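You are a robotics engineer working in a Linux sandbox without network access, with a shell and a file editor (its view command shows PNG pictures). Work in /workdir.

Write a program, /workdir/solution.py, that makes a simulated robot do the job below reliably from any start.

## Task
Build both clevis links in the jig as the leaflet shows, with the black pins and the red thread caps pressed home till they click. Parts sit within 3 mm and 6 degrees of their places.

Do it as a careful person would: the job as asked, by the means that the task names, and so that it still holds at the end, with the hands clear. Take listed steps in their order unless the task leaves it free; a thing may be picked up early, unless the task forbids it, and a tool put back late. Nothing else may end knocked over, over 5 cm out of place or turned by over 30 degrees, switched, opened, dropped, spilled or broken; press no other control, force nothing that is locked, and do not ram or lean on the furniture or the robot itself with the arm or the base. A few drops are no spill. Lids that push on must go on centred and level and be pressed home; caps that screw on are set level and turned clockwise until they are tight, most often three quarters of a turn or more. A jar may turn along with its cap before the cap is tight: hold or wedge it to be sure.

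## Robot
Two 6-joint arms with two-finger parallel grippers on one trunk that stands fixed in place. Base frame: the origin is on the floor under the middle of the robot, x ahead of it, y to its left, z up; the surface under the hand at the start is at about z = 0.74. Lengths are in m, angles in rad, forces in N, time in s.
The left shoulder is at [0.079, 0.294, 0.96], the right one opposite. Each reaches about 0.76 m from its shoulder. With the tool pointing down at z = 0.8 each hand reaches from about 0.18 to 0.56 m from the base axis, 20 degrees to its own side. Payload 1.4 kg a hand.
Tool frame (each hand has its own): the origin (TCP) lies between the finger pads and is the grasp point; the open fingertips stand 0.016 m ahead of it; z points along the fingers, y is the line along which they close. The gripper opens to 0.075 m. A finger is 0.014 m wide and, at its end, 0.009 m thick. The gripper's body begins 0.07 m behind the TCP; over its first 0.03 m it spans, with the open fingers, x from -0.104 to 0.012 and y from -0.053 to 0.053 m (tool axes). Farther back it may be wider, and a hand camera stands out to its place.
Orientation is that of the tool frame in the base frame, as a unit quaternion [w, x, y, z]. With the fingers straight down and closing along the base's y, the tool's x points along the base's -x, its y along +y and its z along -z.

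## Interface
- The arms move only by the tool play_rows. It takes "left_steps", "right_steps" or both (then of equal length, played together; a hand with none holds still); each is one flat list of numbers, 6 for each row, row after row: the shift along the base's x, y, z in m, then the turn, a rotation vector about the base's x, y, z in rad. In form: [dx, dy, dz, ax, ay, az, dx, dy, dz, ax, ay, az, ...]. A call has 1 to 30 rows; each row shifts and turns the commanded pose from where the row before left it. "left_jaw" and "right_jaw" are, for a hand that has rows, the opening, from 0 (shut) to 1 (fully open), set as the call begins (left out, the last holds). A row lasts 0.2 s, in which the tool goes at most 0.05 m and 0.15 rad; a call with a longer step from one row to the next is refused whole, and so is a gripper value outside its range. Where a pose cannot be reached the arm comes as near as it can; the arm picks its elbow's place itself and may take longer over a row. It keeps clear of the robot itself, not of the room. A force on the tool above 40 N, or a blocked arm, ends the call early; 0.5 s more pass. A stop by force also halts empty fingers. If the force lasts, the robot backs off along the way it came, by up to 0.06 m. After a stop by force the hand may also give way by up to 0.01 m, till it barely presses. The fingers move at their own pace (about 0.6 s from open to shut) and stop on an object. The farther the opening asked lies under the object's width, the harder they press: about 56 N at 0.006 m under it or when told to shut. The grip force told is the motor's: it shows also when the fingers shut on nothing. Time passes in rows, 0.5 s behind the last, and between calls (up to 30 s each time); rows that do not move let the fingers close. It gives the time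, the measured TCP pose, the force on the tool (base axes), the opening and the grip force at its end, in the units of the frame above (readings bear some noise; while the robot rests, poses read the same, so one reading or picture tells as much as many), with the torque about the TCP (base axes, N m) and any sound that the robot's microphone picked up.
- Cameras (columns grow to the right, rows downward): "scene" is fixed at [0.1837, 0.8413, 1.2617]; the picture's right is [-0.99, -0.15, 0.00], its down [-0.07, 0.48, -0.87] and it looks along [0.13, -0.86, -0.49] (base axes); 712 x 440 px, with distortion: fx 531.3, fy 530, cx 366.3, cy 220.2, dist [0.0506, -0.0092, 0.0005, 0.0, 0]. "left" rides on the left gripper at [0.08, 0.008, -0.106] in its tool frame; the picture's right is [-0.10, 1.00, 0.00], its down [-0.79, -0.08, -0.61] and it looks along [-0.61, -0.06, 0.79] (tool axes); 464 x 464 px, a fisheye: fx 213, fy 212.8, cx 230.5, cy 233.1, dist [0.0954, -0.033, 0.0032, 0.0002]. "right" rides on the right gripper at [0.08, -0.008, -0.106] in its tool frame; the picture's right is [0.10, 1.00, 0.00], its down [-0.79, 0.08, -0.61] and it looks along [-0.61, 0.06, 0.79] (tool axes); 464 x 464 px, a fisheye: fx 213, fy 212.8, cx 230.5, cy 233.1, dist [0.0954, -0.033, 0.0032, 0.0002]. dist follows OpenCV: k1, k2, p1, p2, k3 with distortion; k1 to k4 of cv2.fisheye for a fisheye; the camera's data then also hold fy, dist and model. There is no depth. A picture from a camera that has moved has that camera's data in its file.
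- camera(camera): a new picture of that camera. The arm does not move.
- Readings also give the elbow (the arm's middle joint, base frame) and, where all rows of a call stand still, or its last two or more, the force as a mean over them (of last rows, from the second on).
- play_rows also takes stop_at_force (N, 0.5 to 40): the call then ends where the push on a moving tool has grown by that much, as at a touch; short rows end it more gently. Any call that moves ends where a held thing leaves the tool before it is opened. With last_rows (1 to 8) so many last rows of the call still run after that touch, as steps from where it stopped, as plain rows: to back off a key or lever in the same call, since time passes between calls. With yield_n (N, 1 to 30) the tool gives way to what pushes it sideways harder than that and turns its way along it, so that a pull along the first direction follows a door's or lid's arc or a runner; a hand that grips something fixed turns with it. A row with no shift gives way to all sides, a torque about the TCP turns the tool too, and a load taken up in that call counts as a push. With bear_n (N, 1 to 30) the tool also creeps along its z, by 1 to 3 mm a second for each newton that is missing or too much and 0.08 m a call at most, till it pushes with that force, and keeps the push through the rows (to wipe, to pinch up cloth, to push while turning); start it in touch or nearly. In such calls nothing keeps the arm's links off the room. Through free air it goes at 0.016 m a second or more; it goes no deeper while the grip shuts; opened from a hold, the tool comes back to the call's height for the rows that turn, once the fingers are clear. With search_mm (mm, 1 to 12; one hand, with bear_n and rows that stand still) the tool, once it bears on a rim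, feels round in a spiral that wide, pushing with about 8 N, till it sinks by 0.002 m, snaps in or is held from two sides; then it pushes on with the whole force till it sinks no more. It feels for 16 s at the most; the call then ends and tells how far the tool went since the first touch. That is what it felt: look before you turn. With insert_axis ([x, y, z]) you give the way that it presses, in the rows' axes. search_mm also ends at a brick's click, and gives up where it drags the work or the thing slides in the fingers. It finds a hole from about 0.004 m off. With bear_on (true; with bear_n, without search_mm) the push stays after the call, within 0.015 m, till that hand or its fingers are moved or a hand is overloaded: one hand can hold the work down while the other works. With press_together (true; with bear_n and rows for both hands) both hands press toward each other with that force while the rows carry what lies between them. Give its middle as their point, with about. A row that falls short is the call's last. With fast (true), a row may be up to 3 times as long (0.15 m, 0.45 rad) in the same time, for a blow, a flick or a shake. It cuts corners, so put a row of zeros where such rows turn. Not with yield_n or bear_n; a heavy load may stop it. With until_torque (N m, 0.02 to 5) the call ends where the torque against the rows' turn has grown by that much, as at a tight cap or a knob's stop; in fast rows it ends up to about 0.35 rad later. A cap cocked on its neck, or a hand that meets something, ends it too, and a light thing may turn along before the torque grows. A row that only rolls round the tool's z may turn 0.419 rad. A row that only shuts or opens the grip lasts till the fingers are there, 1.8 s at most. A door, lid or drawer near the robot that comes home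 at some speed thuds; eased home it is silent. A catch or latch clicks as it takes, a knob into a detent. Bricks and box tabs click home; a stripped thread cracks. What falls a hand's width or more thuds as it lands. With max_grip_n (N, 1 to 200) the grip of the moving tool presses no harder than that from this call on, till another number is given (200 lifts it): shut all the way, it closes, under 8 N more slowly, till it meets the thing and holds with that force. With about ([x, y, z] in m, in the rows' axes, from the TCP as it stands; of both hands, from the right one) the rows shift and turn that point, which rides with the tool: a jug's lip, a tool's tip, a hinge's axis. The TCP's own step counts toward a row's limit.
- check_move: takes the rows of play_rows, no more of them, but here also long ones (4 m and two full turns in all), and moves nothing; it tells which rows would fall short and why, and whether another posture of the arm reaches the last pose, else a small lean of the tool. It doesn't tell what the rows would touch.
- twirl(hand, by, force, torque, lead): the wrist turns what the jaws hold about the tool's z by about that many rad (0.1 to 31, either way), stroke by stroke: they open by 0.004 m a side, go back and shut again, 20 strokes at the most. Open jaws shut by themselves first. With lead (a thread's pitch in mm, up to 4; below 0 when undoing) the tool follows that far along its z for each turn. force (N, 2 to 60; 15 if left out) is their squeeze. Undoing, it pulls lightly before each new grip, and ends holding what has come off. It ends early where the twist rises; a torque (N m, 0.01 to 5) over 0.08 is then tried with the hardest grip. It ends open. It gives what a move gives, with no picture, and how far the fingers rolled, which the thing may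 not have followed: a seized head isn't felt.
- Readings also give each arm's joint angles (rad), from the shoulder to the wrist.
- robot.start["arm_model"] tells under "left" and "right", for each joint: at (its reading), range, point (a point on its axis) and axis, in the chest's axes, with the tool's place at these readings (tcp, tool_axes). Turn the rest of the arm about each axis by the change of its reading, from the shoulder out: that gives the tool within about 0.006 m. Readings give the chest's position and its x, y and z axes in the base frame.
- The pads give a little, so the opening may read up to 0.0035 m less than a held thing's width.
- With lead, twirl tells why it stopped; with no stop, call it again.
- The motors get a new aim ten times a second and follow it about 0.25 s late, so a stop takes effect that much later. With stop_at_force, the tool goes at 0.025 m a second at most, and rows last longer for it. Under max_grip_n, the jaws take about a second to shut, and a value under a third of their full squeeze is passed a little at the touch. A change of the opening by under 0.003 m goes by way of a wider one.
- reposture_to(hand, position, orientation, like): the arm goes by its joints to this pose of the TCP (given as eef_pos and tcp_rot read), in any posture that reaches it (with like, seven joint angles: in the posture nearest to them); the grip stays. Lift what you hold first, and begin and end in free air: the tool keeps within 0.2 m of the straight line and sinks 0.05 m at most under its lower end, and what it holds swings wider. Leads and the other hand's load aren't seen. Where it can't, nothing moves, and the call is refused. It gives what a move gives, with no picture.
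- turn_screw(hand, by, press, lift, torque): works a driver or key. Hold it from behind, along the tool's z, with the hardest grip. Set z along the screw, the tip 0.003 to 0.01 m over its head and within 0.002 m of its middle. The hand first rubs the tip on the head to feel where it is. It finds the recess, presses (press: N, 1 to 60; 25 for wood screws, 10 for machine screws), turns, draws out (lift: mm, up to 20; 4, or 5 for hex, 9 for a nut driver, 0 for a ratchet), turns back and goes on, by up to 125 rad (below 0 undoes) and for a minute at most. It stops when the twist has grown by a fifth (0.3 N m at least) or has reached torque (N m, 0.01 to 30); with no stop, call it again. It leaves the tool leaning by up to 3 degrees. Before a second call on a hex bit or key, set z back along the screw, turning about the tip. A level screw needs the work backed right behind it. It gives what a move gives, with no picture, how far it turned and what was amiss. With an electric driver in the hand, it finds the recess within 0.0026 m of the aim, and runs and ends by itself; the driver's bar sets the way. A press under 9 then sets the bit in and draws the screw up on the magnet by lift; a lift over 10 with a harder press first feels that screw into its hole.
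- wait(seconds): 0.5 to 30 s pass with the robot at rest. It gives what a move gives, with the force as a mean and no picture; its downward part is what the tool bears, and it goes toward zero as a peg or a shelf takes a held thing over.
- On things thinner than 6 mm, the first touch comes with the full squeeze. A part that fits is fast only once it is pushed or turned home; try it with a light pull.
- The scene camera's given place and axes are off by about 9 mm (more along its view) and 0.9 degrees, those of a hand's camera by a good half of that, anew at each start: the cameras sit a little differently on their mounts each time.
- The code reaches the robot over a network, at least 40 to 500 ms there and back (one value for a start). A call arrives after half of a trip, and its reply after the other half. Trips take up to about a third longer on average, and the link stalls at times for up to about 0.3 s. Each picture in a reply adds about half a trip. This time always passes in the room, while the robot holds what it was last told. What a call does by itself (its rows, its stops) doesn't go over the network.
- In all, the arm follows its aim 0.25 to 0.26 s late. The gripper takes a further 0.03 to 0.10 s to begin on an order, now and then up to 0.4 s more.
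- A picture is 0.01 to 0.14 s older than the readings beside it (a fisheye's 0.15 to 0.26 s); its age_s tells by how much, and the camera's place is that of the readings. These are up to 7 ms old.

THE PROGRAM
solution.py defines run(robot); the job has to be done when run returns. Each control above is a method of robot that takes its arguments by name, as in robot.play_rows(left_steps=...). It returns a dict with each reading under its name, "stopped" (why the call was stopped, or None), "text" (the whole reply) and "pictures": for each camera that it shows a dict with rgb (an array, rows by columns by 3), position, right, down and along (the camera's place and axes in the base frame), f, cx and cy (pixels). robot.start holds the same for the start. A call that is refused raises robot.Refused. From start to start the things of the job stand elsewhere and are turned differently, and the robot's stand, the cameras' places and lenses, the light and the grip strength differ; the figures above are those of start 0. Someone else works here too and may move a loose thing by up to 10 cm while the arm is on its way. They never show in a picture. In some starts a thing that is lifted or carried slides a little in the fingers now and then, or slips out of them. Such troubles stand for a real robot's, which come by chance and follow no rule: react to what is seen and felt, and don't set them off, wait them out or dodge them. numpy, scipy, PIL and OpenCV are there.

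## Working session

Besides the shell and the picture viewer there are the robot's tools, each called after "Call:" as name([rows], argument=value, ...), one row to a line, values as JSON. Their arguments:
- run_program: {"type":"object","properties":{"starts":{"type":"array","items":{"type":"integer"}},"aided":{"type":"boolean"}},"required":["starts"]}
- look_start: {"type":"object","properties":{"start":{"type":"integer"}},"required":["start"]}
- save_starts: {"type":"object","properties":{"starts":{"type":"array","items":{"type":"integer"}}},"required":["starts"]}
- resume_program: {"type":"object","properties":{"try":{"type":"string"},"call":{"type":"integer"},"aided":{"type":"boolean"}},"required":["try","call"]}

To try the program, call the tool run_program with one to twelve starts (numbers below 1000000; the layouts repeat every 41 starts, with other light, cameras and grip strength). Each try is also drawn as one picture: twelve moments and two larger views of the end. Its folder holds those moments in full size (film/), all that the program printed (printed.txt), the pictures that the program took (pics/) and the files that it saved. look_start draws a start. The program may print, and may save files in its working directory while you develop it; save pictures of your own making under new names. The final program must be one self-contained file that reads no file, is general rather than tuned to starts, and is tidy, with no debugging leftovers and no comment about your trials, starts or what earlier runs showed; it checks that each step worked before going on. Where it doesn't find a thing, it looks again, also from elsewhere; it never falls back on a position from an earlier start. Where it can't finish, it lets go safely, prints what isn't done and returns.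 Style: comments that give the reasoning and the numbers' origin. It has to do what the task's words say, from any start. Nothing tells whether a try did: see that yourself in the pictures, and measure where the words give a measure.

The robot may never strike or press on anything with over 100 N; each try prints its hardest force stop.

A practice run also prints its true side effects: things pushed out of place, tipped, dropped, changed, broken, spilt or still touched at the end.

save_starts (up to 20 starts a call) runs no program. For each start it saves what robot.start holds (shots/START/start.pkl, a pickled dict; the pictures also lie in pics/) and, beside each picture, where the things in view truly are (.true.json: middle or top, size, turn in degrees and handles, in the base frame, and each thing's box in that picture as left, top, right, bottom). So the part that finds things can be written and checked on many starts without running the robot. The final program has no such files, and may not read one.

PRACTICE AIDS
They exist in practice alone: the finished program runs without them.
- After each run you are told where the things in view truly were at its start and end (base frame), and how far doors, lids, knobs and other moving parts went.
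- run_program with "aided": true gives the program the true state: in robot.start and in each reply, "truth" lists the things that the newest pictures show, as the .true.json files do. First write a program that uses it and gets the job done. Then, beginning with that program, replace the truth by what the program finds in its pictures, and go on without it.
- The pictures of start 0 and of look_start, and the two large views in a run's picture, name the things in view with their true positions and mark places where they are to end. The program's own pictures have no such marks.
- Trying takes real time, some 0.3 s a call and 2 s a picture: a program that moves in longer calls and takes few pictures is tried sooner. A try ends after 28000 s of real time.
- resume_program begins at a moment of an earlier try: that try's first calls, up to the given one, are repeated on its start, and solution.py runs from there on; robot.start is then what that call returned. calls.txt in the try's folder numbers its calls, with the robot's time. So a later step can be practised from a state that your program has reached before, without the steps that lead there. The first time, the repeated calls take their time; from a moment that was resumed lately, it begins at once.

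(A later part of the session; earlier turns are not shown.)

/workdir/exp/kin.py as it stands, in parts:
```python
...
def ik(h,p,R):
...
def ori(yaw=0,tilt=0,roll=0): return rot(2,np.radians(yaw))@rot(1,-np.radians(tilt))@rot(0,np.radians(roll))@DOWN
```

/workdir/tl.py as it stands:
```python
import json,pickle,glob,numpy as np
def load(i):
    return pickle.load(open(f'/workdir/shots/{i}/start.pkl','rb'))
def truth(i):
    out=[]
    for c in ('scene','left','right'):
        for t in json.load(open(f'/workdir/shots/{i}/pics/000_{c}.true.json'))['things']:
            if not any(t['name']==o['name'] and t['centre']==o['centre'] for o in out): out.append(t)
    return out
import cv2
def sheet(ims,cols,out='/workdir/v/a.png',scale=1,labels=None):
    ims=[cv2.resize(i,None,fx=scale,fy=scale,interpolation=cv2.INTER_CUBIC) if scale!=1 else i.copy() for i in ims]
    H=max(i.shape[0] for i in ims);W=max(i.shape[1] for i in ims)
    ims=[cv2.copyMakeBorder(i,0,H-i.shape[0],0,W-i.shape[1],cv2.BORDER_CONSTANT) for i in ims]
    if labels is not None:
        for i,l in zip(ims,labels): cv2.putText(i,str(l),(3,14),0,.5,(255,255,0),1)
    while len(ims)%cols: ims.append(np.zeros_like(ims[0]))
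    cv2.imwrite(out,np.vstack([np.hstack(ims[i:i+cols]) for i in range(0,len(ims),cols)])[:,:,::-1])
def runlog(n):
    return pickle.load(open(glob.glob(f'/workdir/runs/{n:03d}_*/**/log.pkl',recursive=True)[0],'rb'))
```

```bash
cd /workdir
cat > exp/base1.py <<'EOF'
import pickle, time, cv2
def q2R(q): return Rot.from_quat([q[1],q[2],q[3],q[0]]).as_matrix()
np.set_printoptions(precision=2,suppress=True,linewidth=170)
class B:
    def __init__(s,robot):
        s.r=robot; s.last=robot.start; s.log=[]
        s.cmd={h:(np.array(s.last[h+'_eef_pos']),q2R(s.last[h+'_tcp_rot'])) for h in('left','right')}
    def pose(s,h): return np.array(s.last[h+'_eef_pos']),q2R(s.last[h+'_tcp_rot'])
    def rec(s,tag,r):
        s.last=r
        d={k:v for k,v in r.items() if k!='pictures'}
        d['tag']=tag; d['cmd']=dict(s.cmd)
        s.log.append(d); return d
    def move(s,h,p,R=None,jaw=None,step=.03,still=0,**kw):
        p0,R0=s.cmd[h]; R=R0 if R is None else R; p=np.array(p,float)
        if ik(h,p,R)[1]<0.02: print('UNREACH',h,p,ik(h,p,R)); return None
        rv=Rot.from_matrix(R@R0.T).as_rotvec()
        n=int(max(1,np.ceil(np.linalg.norm(p-p0)/step),np.ceil(np.linalg.norm(rv)/.12)))
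        rows=[np.r_[(p-p0)/n,rv/n]]*n+[np.zeros(6)]*still
        s.cmd[h]=(p,R)
        for i in range(0,len(rows),30):
            a={h+'_steps':[float(x) for x in np.concatenate(rows[i:i+30])]}
            if jaw is not None: a[h+'_jaw']=jaw
            r=s.r.play_rows(**a,**kw); d=s.rec('move_'+h,r)
            ex=[l for l in r['text'].split('\n') if not l.startswith(('left_','right_','chest','time','left joints','right joints'))]
            if ex: print('  >>',ex)
            if r['stopped'] or 'out of reach' in r['text']: s.cmd[h]=s.pose(h); break
        return r
    def rel(s,h,d,**kw): return s.move(h,s.cmd[h][0]+d,**kw)
    def show(s,h,tag=''):
        p,R=s.pose(h); print(tag,'t',s.last['time'],'p',p*1000,'err',(p-s.cmd[h][0])*1000,'rot',np.degrees(Rot.from_matrix(R@s.cmd[h][1].T).as_rotvec()),'F',s.last[h+'_force'],'w',s.last[h+'_gripper_width'])
    def pic(s,c,tag=''):
        r=s.r.camera(camera=c)
        d=s.rec('pic_'+c+'_'+tag,{**s.last,**r}); d['pic']=dict(r['pictures'][c]); d['cam']=c
        return d
    def save(s): pickle.dump(s.log,open('log.pkl','wb'))
EOF
cat > exp/e2.py <<'EOF'
def run(robot):
    b=B(robot)
    try:
        def view(h,p,y,t,r=0,tag='jig'):
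            if b.move(h,p,ori(y,t,r),still=1): b.pic(h,tag)
        h='left'
        view(h,[.35,.10,.90],0,0)
        view(h,[.40,.05,.83],0,0); b.pic(h,'again')
        view(h,[.38,.06,.80],-20,-15)
        view(h,[.33,.06,.79],0,10)
        view(h,[.40,.08,.79],0,20)
        view(h,[.35,.00,.80],-40,20)
        view(h,[.35,.02,.80],-90,0)
        view(h,[.35,.08,.79],-90,15)
        view(h,[.34,-.04,.80],-90,20)
        view(h,[.35,-.03,.83],-130,0)
        view(h,[.35,.08,.83],-60,0)
        view(h,[.35,.08,.81],50,0)
        view(h,[.35,.08,.85],0,30)
        view(h,[.35,.10,.87],0,0)
        b.move(h,[.35,.10,.80])
        for i in range(8): b.rel(h,[.0005,0,0]); b.show(h,'+x')
        for i in range(8): b.rel(h,[-.0005,0,0]); b.show(h,'-x')
        for i in range(5): b.rel(h,[0,.0005,0]); b.show(h,'+y')
        for i in range(5): b.rel(h,[0,-.0005,0]); b.show(h,'-y')
        for i in range(3): b.rel(h,[0,0,0],still=4); b.show(h,'0')
        b.move(h,[.35,.2,.87])
        view(h,[.33,.25,.82],0,0,tag='fork')
        view(h,[.36,.26,.80],-30,-20,tag='fork')
        view(h,[.36,.26,.80],-90,0,tag='fork')
        view(h,[.36,.24,.80],-90,30,tag='fork')
        view(h,[.36,.24,.86],0,0,tag='fork')
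        view(h,[.36,.30,.80],80,25,tag='fork')
        view(h,[.38,.30,.79],0,30,tag='fork')
        b.move(h,[.35,.42,.87],ori(0,0),jaw=0)
        b.move(h,[.35,.42,.79]); b.show(h,'above')
        b.rel(h,[0,0,-.06],step=.004,stop_at_force=5); b.show(h,'touch'); b.pic(h,'touch')
        for i in range(2): b.rel(h,[0,0,0],still=2); b.show(h,'0')
        for i in range(6): b.rel(h,[0,0,-.002]); b.show(h,'down')
        b.rel(h,[0,0,.03]); b.show(h,'up')
        b.rel(h,[0,0,0],still=9,bear_n=8); b.show(h,'bear')
        b.cmd[h]=b.pose(h)
        b.rel(h,[0,0,.05]); b.show(h,'up')
        b.move(h,[.3,.42,.95],jaw=1)
        h='right'
        b.move(h,[.33,-.1,.95],ori(0,0))
        view(h,[.35,.02,.90],0,0)
        view(h,[.38,.0,.81],0,0)
        view(h,[.36,.0,.80],40,0)
        view(h,[.34,.03,.80],90,0)
        view(h,[.34,.06,.80],90,25)
        view(h,[.34,.03,.82],130,0)
        view(h,[.34,.0,.84],40,30)
        view(h,[.34,.0,.82],-40,0)
        b.move(h,[.35,-.15,.9],ori(0,0))
        view(h,[.39,-.19,.78],0,0,tag='bush')
        view(h,[.40,-.19,.78],0,35,tag='bush')
        b.move(h,[.42,-.24,.86],ori(0,0))
        view(h,[.50,-.27,.81],0,0,tag='cap')
        view(h,[.50,-.27,.80],90,10,tag='cap')
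        view(h,[.48,-.27,.81],115,0,tag='cap')
        b.move(h,[.5,-.2,.9],ori(0,10))
        view(h,[.56,-.08,.82],20,35,tag='pin')
        b.move(h,[.55,-.15,.95],ori(10,30))
        view(h,[.68,-.08,.92],20,60,tag='leaf')
        b.move(h,[.3,-.4,.95],ori(0,0))
        h='left'
        b.move(h,[.5,.25,.95],ori(0,30))
        view(h,[.70,.15,.97],-10,65,tag='leaf')
        view(h,[.69,.05,.97],-20,70,tag='leaf')
        b.move(h,[.3,.42,.95],ori(0,0))
    finally:
        b.save()
EOF
cat exp/kin.py exp/base1.py exp/e2.py > solution.py
```

```text
(no output)
```

Call:
run_program(starts=[1], aided=true)

```text
start 1: the program ran to its end; ended at 203 s after 132 calls; force stops 0; side effects: none; picture: runs/006_start1/film.png
truly, at the start (base frame, m): blue link bar middle [0.475, 0.024, 0.745], turned -85.0 degrees; bronze bush middle [0.612, -0.25, 0.745], turned -166.0 degrees; steel clevis fork middle [0.299, 0.286, 0.752], turned 72.0 degrees; bronze bush middle [0.525, -0.101, 0.745], turned -157.0 degrees; steel clevis fork middle [0.356, 0.288, 0.752], turned 93.0 degrees; green link bar middle [0.579, 0.103, 0.745], turned -93.0 degrees; bronze bush middle [0.618, -0.351, 0.745], turned -81.0 degrees; steel clevis fork middle [0.344, 0.196, 0.752], turned 72.0 degrees; bronze bush middle [0.359, -0.189, 0.745], turned 129.0 degrees; steel clevis fork middle [0.451, 0.301, 0.752], turned 66.0 degrees; black lock pin middle [0.563, -0.037, 0.761], turned -90.0 degrees; red thread cap middle [0.484, -0.228, 0.754], turned -83.0 degrees; black lock pin middle [0.482, 0.136, 0.761], turned 117.0 degrees; red thread cap middle [0.49, -0.268, 0.754], turned -83.0 degrees; black lock pin middle [0.609, -0.112, 0.761], turned -37.0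 degrees; red thread cap middle [0.495, -0.308, 0.754], turned -83.0 degrees
truly, at the end (base frame, m): blue link bar middle [0.475, 0.024, 0.745], turned -85.0 degrees; bronze bush middle [0.612, -0.25, 0.745], turned -166.0 degrees; steel clevis fork middle [0.299, 0.286, 0.752], turned 72.0 degrees; bronze bush middle [0.525, -0.101, 0.745], turned -157.0 degrees; steel clevis fork middle [0.356, 0.288, 0.752], turned 93.0 degrees; green link bar middle [0.579, 0.103, 0.745], turned -93.0 degrees; bronze bush middle [0.618, -0.351, 0.745], turned -81.0 degrees; steel clevis fork middle [0.344, 0.196, 0.752], turned 72.0 degrees; bronze bush middle [0.359, -0.189, 0.745], turned 129.0 degrees; steel clevis fork middle [0.451, 0.301, 0.752], turned 66.0 degrees; black lock pin middle [0.563, -0.037, 0.761], turned -90.0 degrees; red thread cap middle [0.484, -0.228, 0.754], turned -83.0 degrees; black lock pin middle [0.482, 0.136, 0.761], turned 117.0 degrees; red thread cap middle [0.49, -0.268, 0.754], turned -83.0 degrees; black lock pin middle [0.609, -0.112, 0.761], turned -37.0 degrees; red thread cap middle [0.495, -0.308, 0.754], turned -83.0 degrees
0.11] F [0.9, -0.5, -1.0] w 0.0752
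+y t 65.2 p [349.2 102.6 798.7] err [-0.8  0.1 -1.3] rot [ 0.34  0.34 -0.11] F [1.0, -0.5, 0.4] w 0.0752
-y t 66.3 p [348.8 102.3 798.8] err [-1.2  0.3 -1.2] rot [ 0.34  0.34 -0.11] F [1.2, -1.2, 0.0] w 0.0752
-y t 67.4 p [348.7 102.3 798.6] err [-1.3  0.8 -1.4] rot [ 0.34  0.34 -0.23] F [-1.5, 0.4, 0.1] w 0.0752
-y t 68.5 p [348.9 102.3 798.7] err [-1.1  1.3 -1.3] rot [ 0.34  0.34 -0.23] F [0.6, 0.2, -0.3] w 0.0752
-y t 69.5 p [349.  102.3 798.7] err [-1.   1.8 -1.3] rot [ 0.34  0.34 -0.23] F [-0.1, 0.8, -0.7] w 0.0752
-y t 70.6 p [348.5 101.7 799. ] err [-1.5  1.7 -1. ] rot [ 0.34  0.34 -0.11] F [-0.5, 0.3, -1.0] w 0.0752
0 t 72.5 p [348.6 101.7 799. ] err [-1.4  1.7 -1. ] rot [ 0.34  0.34 -0.11] F [0.3, -0.1, -0.4] w 0.0752
0 t 74.3 p [348.6 101.7 799. ] err [-1.4  1.7 -1. ] rot [ 0.34  0.23 -0.23] F [0.4, 0.1, -0.5] w 0.0752
0 t 76.2 p [348.7 101.6 799.1] err [-1.3  1.6 -0.9] rot [ 0.34  0.23 -0.11] F [0.0, -0.6, -0.8] w 0.0752
above t 105.5 p [350.7 420.8 792.4] err [0.7 0.8 2.4] rot [ 0.11 -0.34  0.  ] F [0.3, 0.2, 1.9] w 0.0
  >> ["stopped in row 12 (left hand): the force on the tool changed by as much as was asked; the commanded pose now lies on the row's line, as far along as the tool got"]
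touch t 108.9 p [350.8 421.2 756.6] err [0. 0. 0.] rot [0. 0. 0.] F [4.0, 0.9, -1.6] w 0.0
0 t 110.9 p [350.8 420.7 756.3] err [ 0.  -0.5 -0.3] rot [-0.11 -0.   -0.11] F [0.9, -0.2, -0.2] w 0.0
0 t 112.3 p [350.8 420.7 756.3] err [ 0.  -0.5 -0.3] rot [-0.11 -0.   -0.11] F [1.0, 0.4, 0.5] w 0.0
down t 113.4 p [350.9 420.7 756.2] err [ 0.1 -0.5  1.6] rot [-0.11 -0.   -0.11] F [1.3, -0.8, 1.1] w 0.0
down t 114.5 p [350.7 420.8 755.9] err [-0.1 -0.4  3.3] rot [ 0.    0.   -0.11] F [0.0, -0.2, 3.1] w 0.0
down t 115.6 p [350.7 420.8 755.8] err [-0.1 -0.4  5.2] rot [ 0.    0.   -0.11] F [-0.7, -0.7, 3.8] w 0.0
down t 116.7 p [350.7 420.8 755.7] err [-0.1 -0.4  7.1] rot [ 0.    0.   -0.11] F [-0.3, -0.8, 5.7] w 0.0
down t 117.7 p [350.8 420.6 755.5] err [ 0.  -0.6  8.9] rot [ 0.    0.   -0.11] F [0.0, 0.3, 7.0] w 0.0
down t 118.8 p [350.8 420.9 755.4] err [ 0.  -0.3 10.8] rot [ 0.    0.   -0.11] F [-1.0, -0.8, 7.3] w 0.0
up t 120.1 p [348.6 420.1 771.3] err [-2.2 -1.1 -3.3] rot [-0.23  0.46  0.  ] F [1.4, 0.6, -2.4] w 0.0
bear t 123.0 p [351.8 421.  755.7] err [  1.   -0.2 -18.9] rot [ 0.12 -0.23 -0.11] F [-1.4, -0.9, 6.7] w 0.0
up t 124.3 p [349.7 419.7 794.8] err [ -2.1  -1.3 -10.9] rot [-0.23  0.57 -0.11] F [-3.5, 0.1, -0.1] w 0.0
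```

```bash
cd /workdir; head -24 runs/006_start1/printed.txt | cut -c1-150; python3 -c "
from tl import *
L=runlog(6)
P=[d for d in L if 'pic' in d]
print(len(P))
sheet([d['pic']['rgb'] for d in P[14:]],6,labels=[str(i)+d['tag'] for i,d in enumerate(P)][14:],scale=.7)
"
```

```text
+x t 43.7 p [351.6  99.5 804.6] err [ 1.1 -0.5  4.6] rot [-0.11 -0.34 -0.11] F [-0.4, -0.2, 0.3] w 0.0752
+x t 44.8 p [351.2  99.3 803.5] err [ 0.2 -0.7  3.5] rot [ 0.   -0.11 -0.11] F [-0.7, 0.1, 0.4] w 0.0752
+x t 45.9 p [351.2  99.3 803.5] err [-0.3 -0.7  3.5] rot [ 0.   -0.11 -0.11] F [-1.5, 0.5, 1.1] w 0.0752
+x t 46.9 p [351.4  99.8 801.8] err [-0.6 -0.2  1.8] rot [ 0.11  0.   -0.11] F [-0.6, 0.3, 1.1] w 0.0752
+x t 48.0 p [351.8  99.5 802.1] err [-0.7 -0.5  2.1] rot [ 0.11  0.   -0.11] F [-1.0, 0.4, 0.2] w 0.0752
+x t 49.1 p [351.8  99.5 802.1] err [-1.2 -0.5  2.1] rot [ 0.11  0.   -0.11] F [-0.3, 0.6, 0.3] w 0.0752
+x t 50.2 p [352.8  99.1 802. ] err [-0.7 -0.9  2. ] rot [ 0.11 -0.11 -0.11] F [-1.8, 0.0, 0.7] w 0.0752
+x t 51.3 p [353.4 100.3 801.9] err [-0.6  0.3  1.9] rot [ 0.11 -0.11 -0.11] F [-1.4, 0.9, -0.3] w 0.0752
-x t 52.3 p [353.3  99.9 802. ] err [-0.2 -0.1  2. ] rot [ 0.   -0.11 -0.11] F [-0.5, 1.1, 0.5] w 0.0752
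-x t 53.4 p [353.3  99.7 801.9] err [ 0.3 -0.3  1.9] rot [ 0.   -0.23 -0.11] F [2.6, -2.1, -0.4] w 0.0752
-x t 54.5 p [353.2 100.  801.7] err [0.7 0.  1.7] rot [ 0.   -0.11 -0.11] F [1.1, -0.1, 0.7] w 0.0752
-x t 55.6 p [353.2 100.  801.7] err [1.2 0.  1.7] rot [ 0.   -0.11 -0.11] F [0.0, -0.5, -0.3] w 0.0752
-x t 56.6 p [352.8  99.8 801.5] err [ 1.3 -0.2  1.5] rot [ 0.11 -0.11 -0.11] F [0.8, -0.2, -0.4] w 0.0752
-x t 57.7 p [350.9 100.4 800.2] err [-0.1  0.4  0.2] rot [ 0.23  0.23 -0.23] F [0.5, 0.0, -0.2] w 0.0752
-x t 58.8 p [350.8 100.4 800.2] err [0.3 0.4 0.2] rot [ 0.23  0.23 -0.23] F [0.4, -0.4, -0.5] w 0.0752
-x t 59.9 p [349.2 101.6 799.2] err [-0.8  1.6 -0.8] rot [ 0.34  0.34 -0.11] F [0.5, -1.2, 0.9] w 0.0752
+y t 60.9 p [349.1 101.6 799.1] err [-0.9  1.1 -0.9] rot [ 0.34  0.34 -0.11] F [1.0, -0.4, -0.8] w 0.0752
+y t 62.0 p [349.1 101.6 799.2] err [-0.9  0.6 -0.8] rot [ 0.34  0.34 -0.11] F [0.5, -0.3, 0.3] w 0.0752
+y t 63.1 p [349.1 101.6 799.2] err [-0.9  0.1 -0.8] rot [ 0.34  0.34 -0.11] F [0.6, -1.5, -0.9] w 0.0752
+y t 64.1 p [349.4 102.1 799.1] err [-0.6  0.1 -0.9] rot [ 0.34  0.34 -0.11] F [0.9, -0.5, -1.0] w 0.0752
+y t 65.2 p [349.2 102.6 798.7] err [-0.8  0.1 -1.3] rot [ 0.34  0.34 -0.11] F [1.0, -0.5, 0.4] w 0.0752
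-y t 66.3 p [348.8 102.3 798.8] err [-1.2  0.3 -1.2] rot [ 0.34  0.34 -0.11] F [1.2, -1.2, 0.0] w 0.0752
-y t 67.4 p [348.7 102.3 798.6] err [-1.3  0.8 -1.4] rot [ 0.34  0.34 -0.23] F [-1.5, 0.4, 0.1] w 0.0752
-y t 68.5 p [348.9 102.3 798.7] err [-1.1  1.3 -1.3] rot [ 0.34  0.34 -0.23] F [0.6, 0.2, -0.3] w 0.0752
40
```

View /workdir/v/a.png

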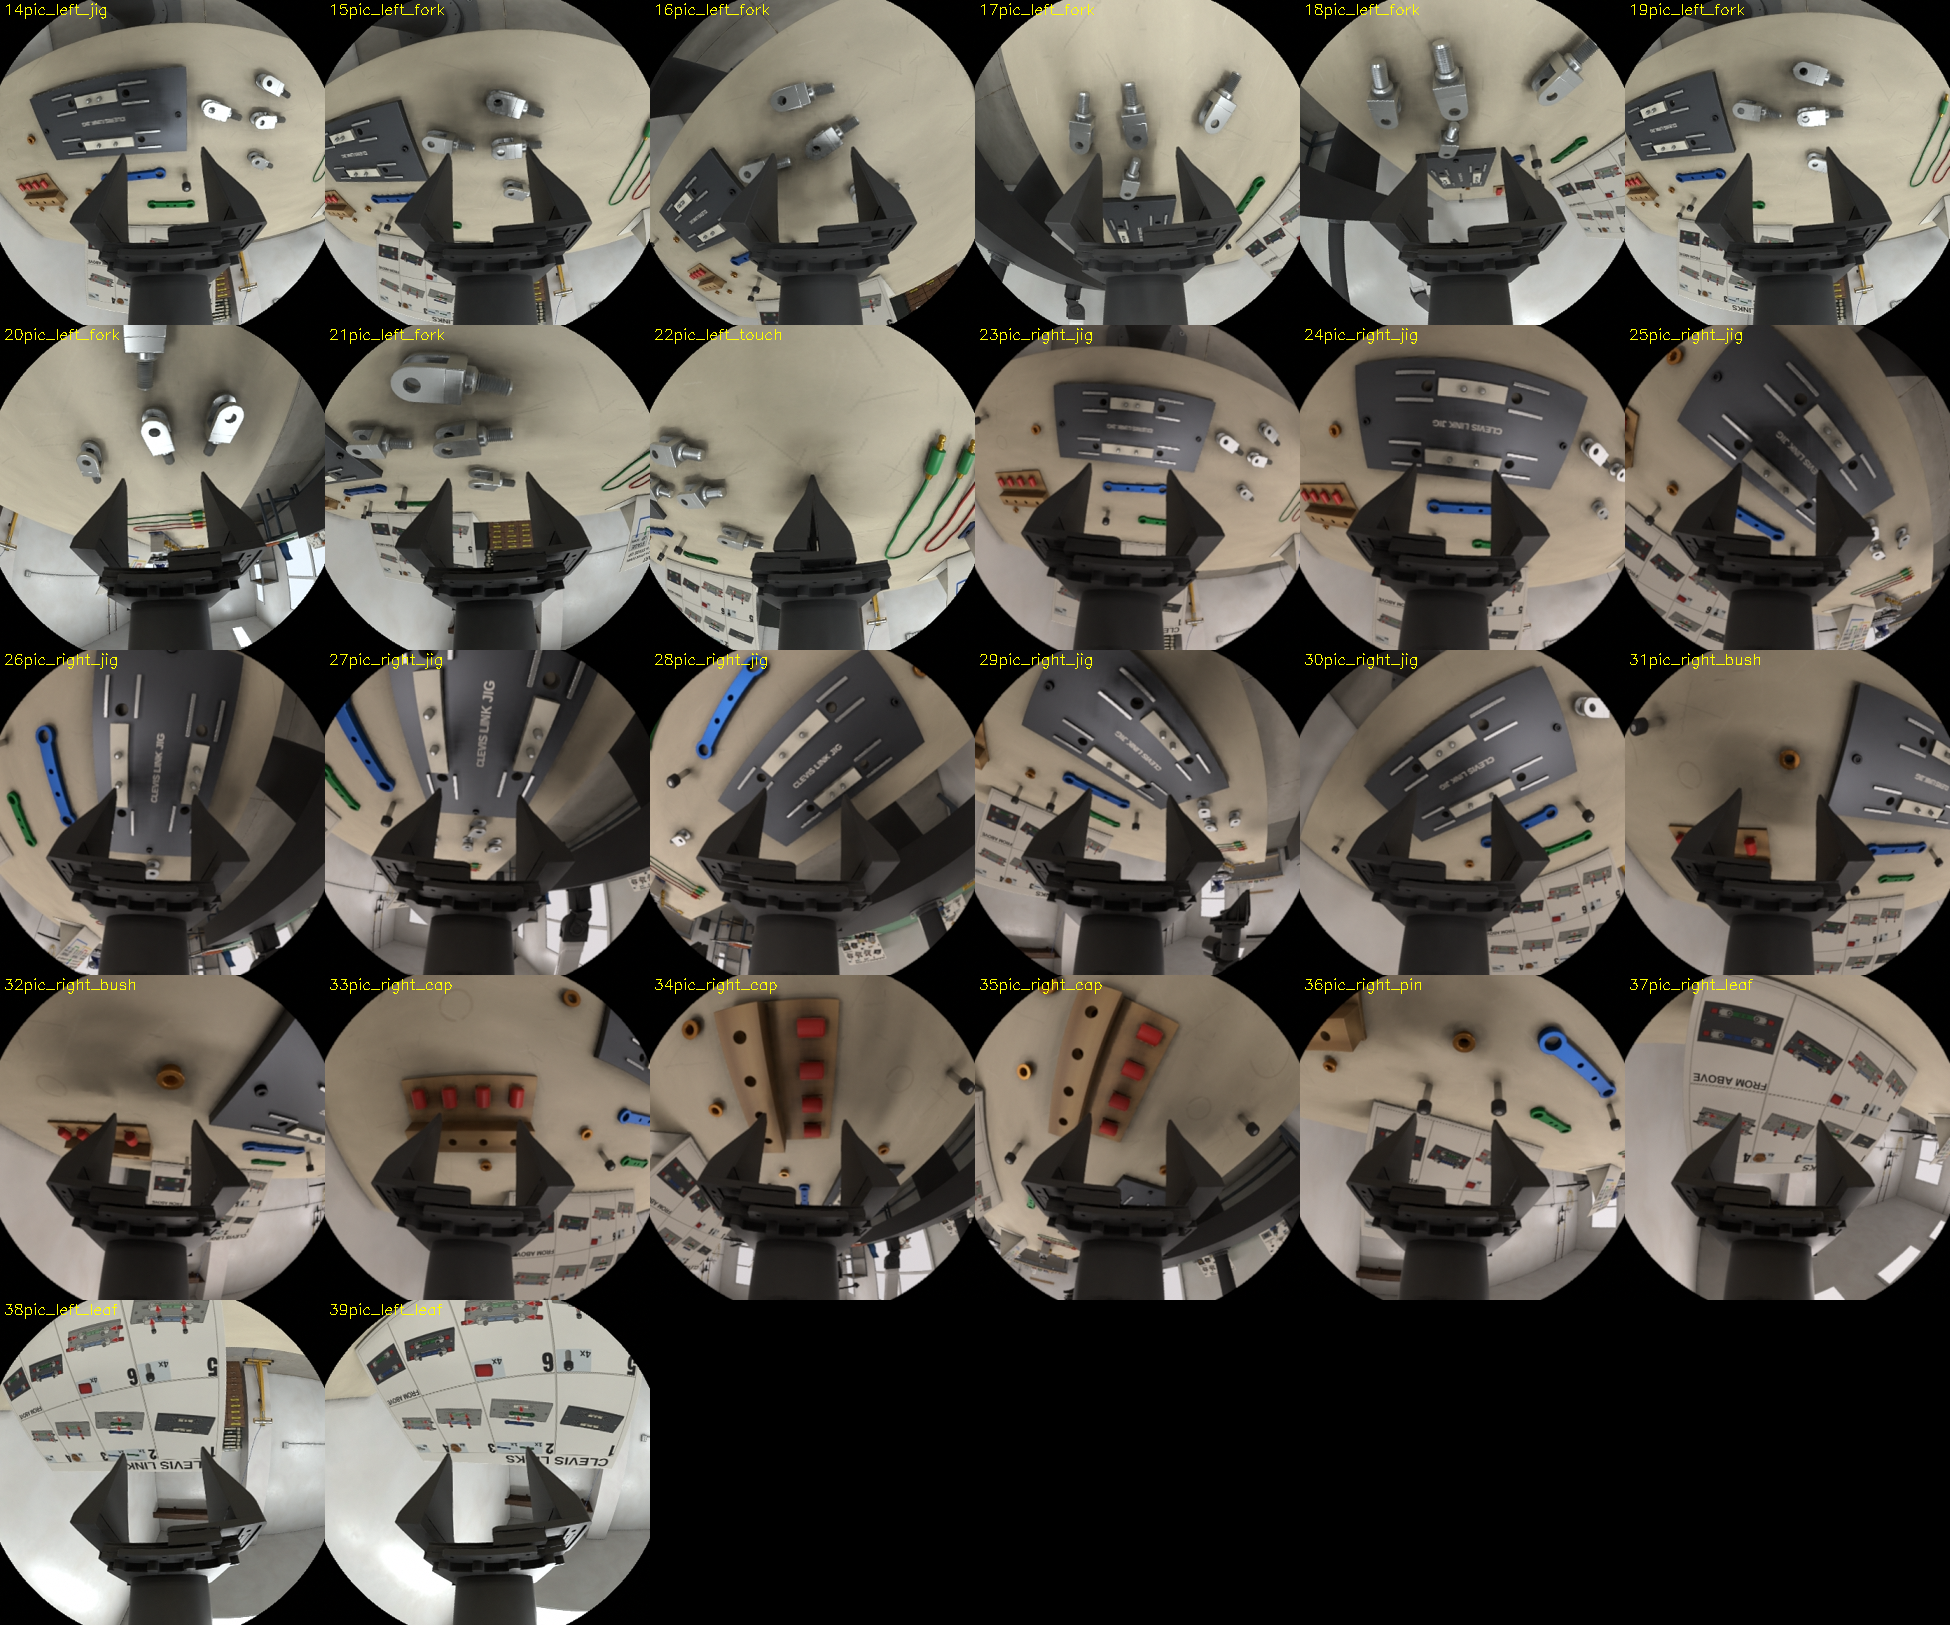

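```bash
cd /workdir && cat > exp/cam.py <<'EOF'
import cv2
class View:
    """A picture with its lens and its place: R's columns are right, down, along."""
    def __init__(self, pic):
        self.rgb = np.ascontiguousarray(pic['rgb'])
        u, _, vt = np.linalg.svd(np.array([pic['right'], pic['down'], pic['along']], float).T)
        self.T = np.eye(4); self.T[:3, :3] = u @ vt; self.T[:3, 3] = pic['position']
        self.f = np.array([pic['f'], pic.get('fy', pic['f'])], float)
        self.c = np.array([pic['cx'], pic['cy']], float)
        self.k = np.array(pic['dist'], float)
        self.fisheye = pic['model'] == 'fisheye'
    def pixel(self, P):
        k = self.k; r = np.hypot(P[..., 0], P[..., 1]) + 1e-12
        if self.fisheye:
            t = np.minimum(np.arctan2(r, P[..., 2]), 1.6); s = t * t
            d = t * (1 + s * (k[0] + s * (k[1] + s * (k[2] + s * k[3]))))
            return P[..., :2] * (d / r)[..., None] * self.f + self.c
        n = P[..., :2] / np.maximum(P[..., 2:], 1e-6); s = np.minimum((n * n).sum(-1), 2.0)
        return n * (1 + s * (k[0] + s * k[1]))[..., None] * self.f + self.c
    def ray(self, uv):
        k = self.k; n = (np.asarray(uv, float) - self.c) / self.f
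        d = np.hypot(n[..., 0], n[..., 1]) + 1e-12; t = d.copy()
        for _ in range(8):
            s = t * t
            t = d / (1 + s * (k[0] + s * (k[1] + s * (k[2] + s * k[3]) * self.fisheye)))
        t = t if self.fisheye else np.arctan(t)
        return np.concatenate([n * (np.sin(t) / d)[..., None], np.cos(t)[..., None]], -1)
    def project(self, P, T=None):
        T = self.T if T is None else T
        return self.pixel((np.asarray(P, float) - T[:3, 3]) @ T[:3, :3])
    def on_plane(self, uv, z, T=None):
        T = self.T if T is None else T
        d = self.ray(uv) @ T[:3, :3].T
        return T[:3, 3] + d * ((z - T[2, 3]) / d[..., 2])[..., None]
    def warp(self, P, T=None, img=None, interp=cv2.INTER_LINEAR):
        uv = self.project(P, T).astype(np.float32)
        return cv2.remap(self.rgb if img is None else img, uv[..., 0], uv[..., 1], interp)
def pose(p=(0,0,0), R=None):
    T=np.eye(4); T[:3,3]=p
    if R is not None: T[:3,:3]=R
    return T
def inv(T):
    return pose(-T[:3,:3].T@T[:3,3], T[:3,:3].T)
def act(T,P): return np.asarray(P,float)@T[:3,:3].T+T[:3,3]
def twist(x): return pose(x[:3],Rot.from_rotvec(x[3:6]).as_matrix())
def untwist(T): return np.r_[T[:3,3],Rot.from_matrix(T[:3,:3]).as_rotvec()]
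def grid(x0,x1,y0,y1,res,z):
    X,Y=np.meshgrid(np.arange(x1,x0,-res),np.arange(y1,y0,-res),indexing='ij')
    return np.dstack([X,Y,np.full_like(X,z)])
EOF
cat >> tl.py <<'EOF'
exec(open('/workdir/exp/kin.py').read()); exec(open('/workdir/exp/cam.py').read())
np.set_printoptions(precision=2,suppress=True,linewidth=170)
EOF
python3 -c "
from tl import *
L=runlog(6)
P=[d for d in L if 'pic' in d]
def persp(v,uv,fov,n=600,m=450):
    a=v.ray(np.array(uv,float));r=np.cross([0,-1,0],a);r/=np.linalg.norm(r);d=np.cross(a,r)
    X,Y=np.meshgrid(np.linspace(-1,1,n)*fov,np.linspace(-1,1,m)*fov*m/n)
    return v.warp(a+X[...,None]*r+Y[...,None]*d,np.eye(4),interp=cv2.INTER_CUBIC)
ims=[persp(View(P[37]['pic']),(165,80),.5),persp(View(P[39]['pic']),(320,150),.5),persp(View(P[39]['pic']),(150,160),.4)]
for i in (1,3,24):
    v=View(P[i]['pic']);ims.append(v.warp(grid(.24,.465,-.16,.14,.0005,.75),interp=cv2.INTER_CUBIC))
sheet(ims,3)
"
```

```text
(no output)
```

View /workdir/v/a.png

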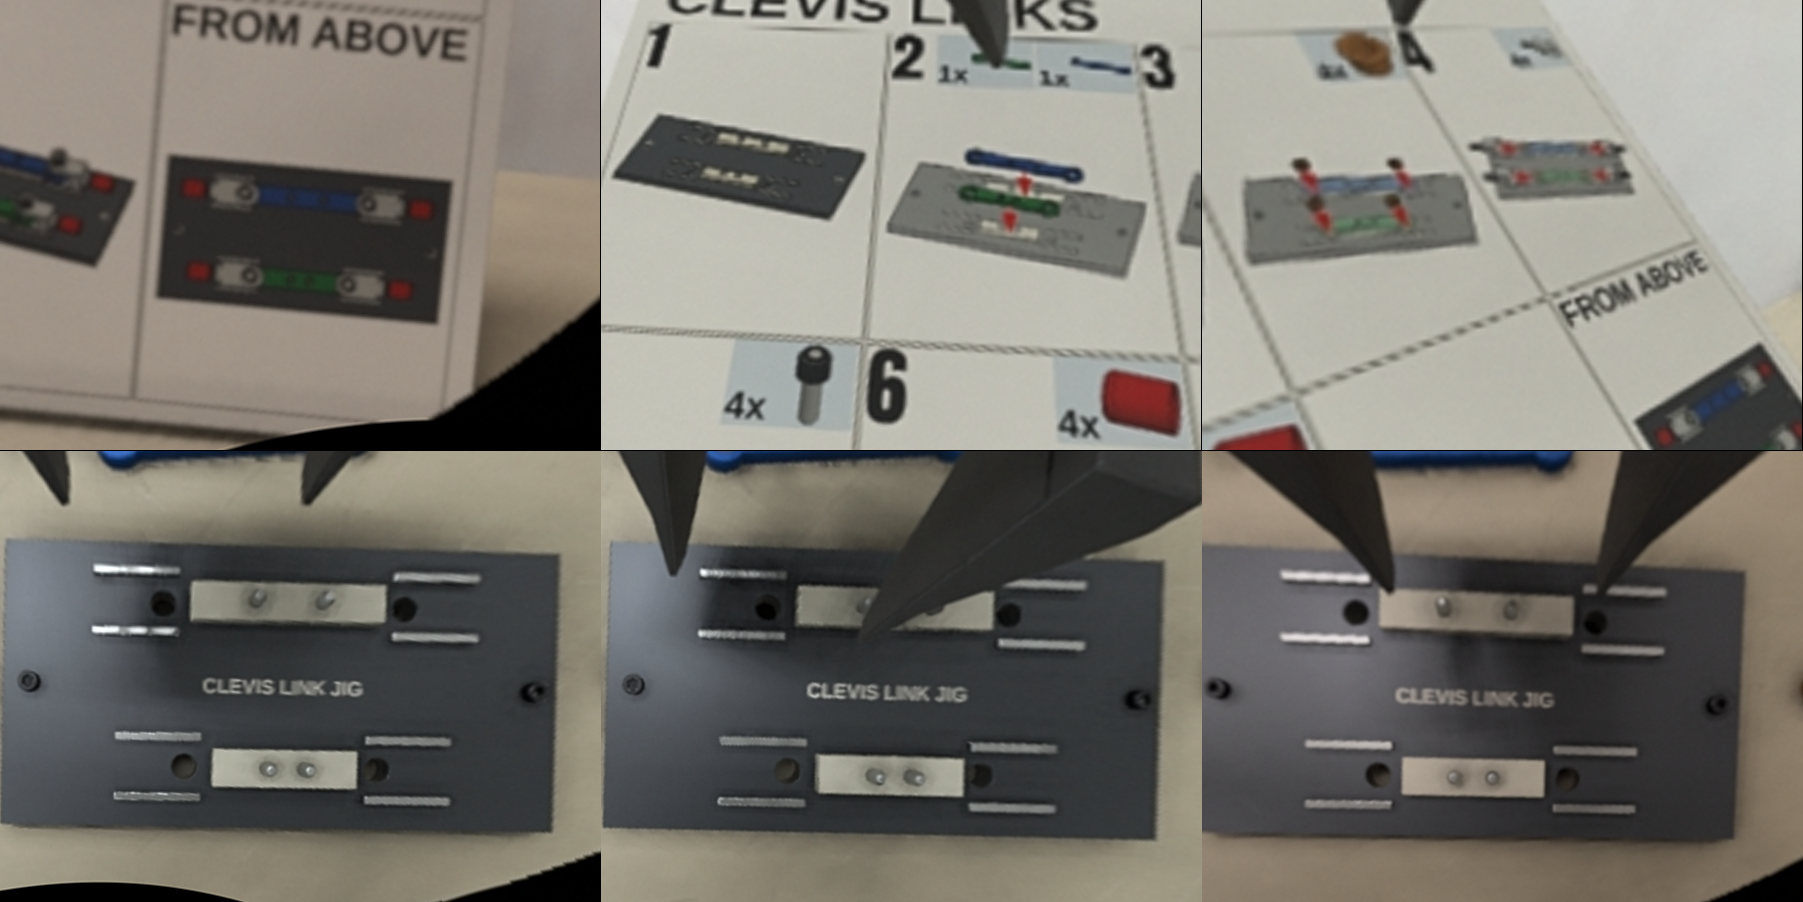

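```bash
cd /workdir && cat >> tl.py <<'EOF'
def persp(v,uv,fov,n=450,m=340,T=None,flip=True):
    a=v.ray(np.array(uv,float));r=np.cross([0,-1 if flip else 1,0],a);r/=np.linalg.norm(r);d=np.cross(a,r)
    X,Y=np.meshgrid(np.linspace(-1,1,n)*fov,np.linspace(-1,1,m)*fov*m/n)
    return v.warp(a+X[...,None]*r+Y[...,None]*d,np.eye(4),interp=cv2.INTER_CUBIC)
def gam(im,g=.7): return (255*(im/255.)**g).astype(np.uint8)
EOF
python3 -c "
from tl import *
L=runlog(6)
P=[d for d in L if 'pic' in d]
V=[View(d['pic']) for d in P]
def at(i,p,fov): return gam(persp(V[i],V[i].project(p),fov))
ims=[at(21,[.299,.286,.752],.5),at(21,[.356,.288,.752],.3),at(18,[.356,.288,.752],.3),at(20,[.356,.288,.752],.3),
at(5,[.30,.03,.755],.5),at(5,[.39,.03,.755],.3),at(8,[.39,.03,.755],.3),at(9,[.39,-.03,.755],.3),
at(32,[.359,-.189,.745],.2),at(34,[.495,-.308,.754],.3),at(36,[.563,-.037,.761],.2),at(35,[.49,-.268,.754],.3)]
sheet(ims,4)
"
```

```text
(no output)
```

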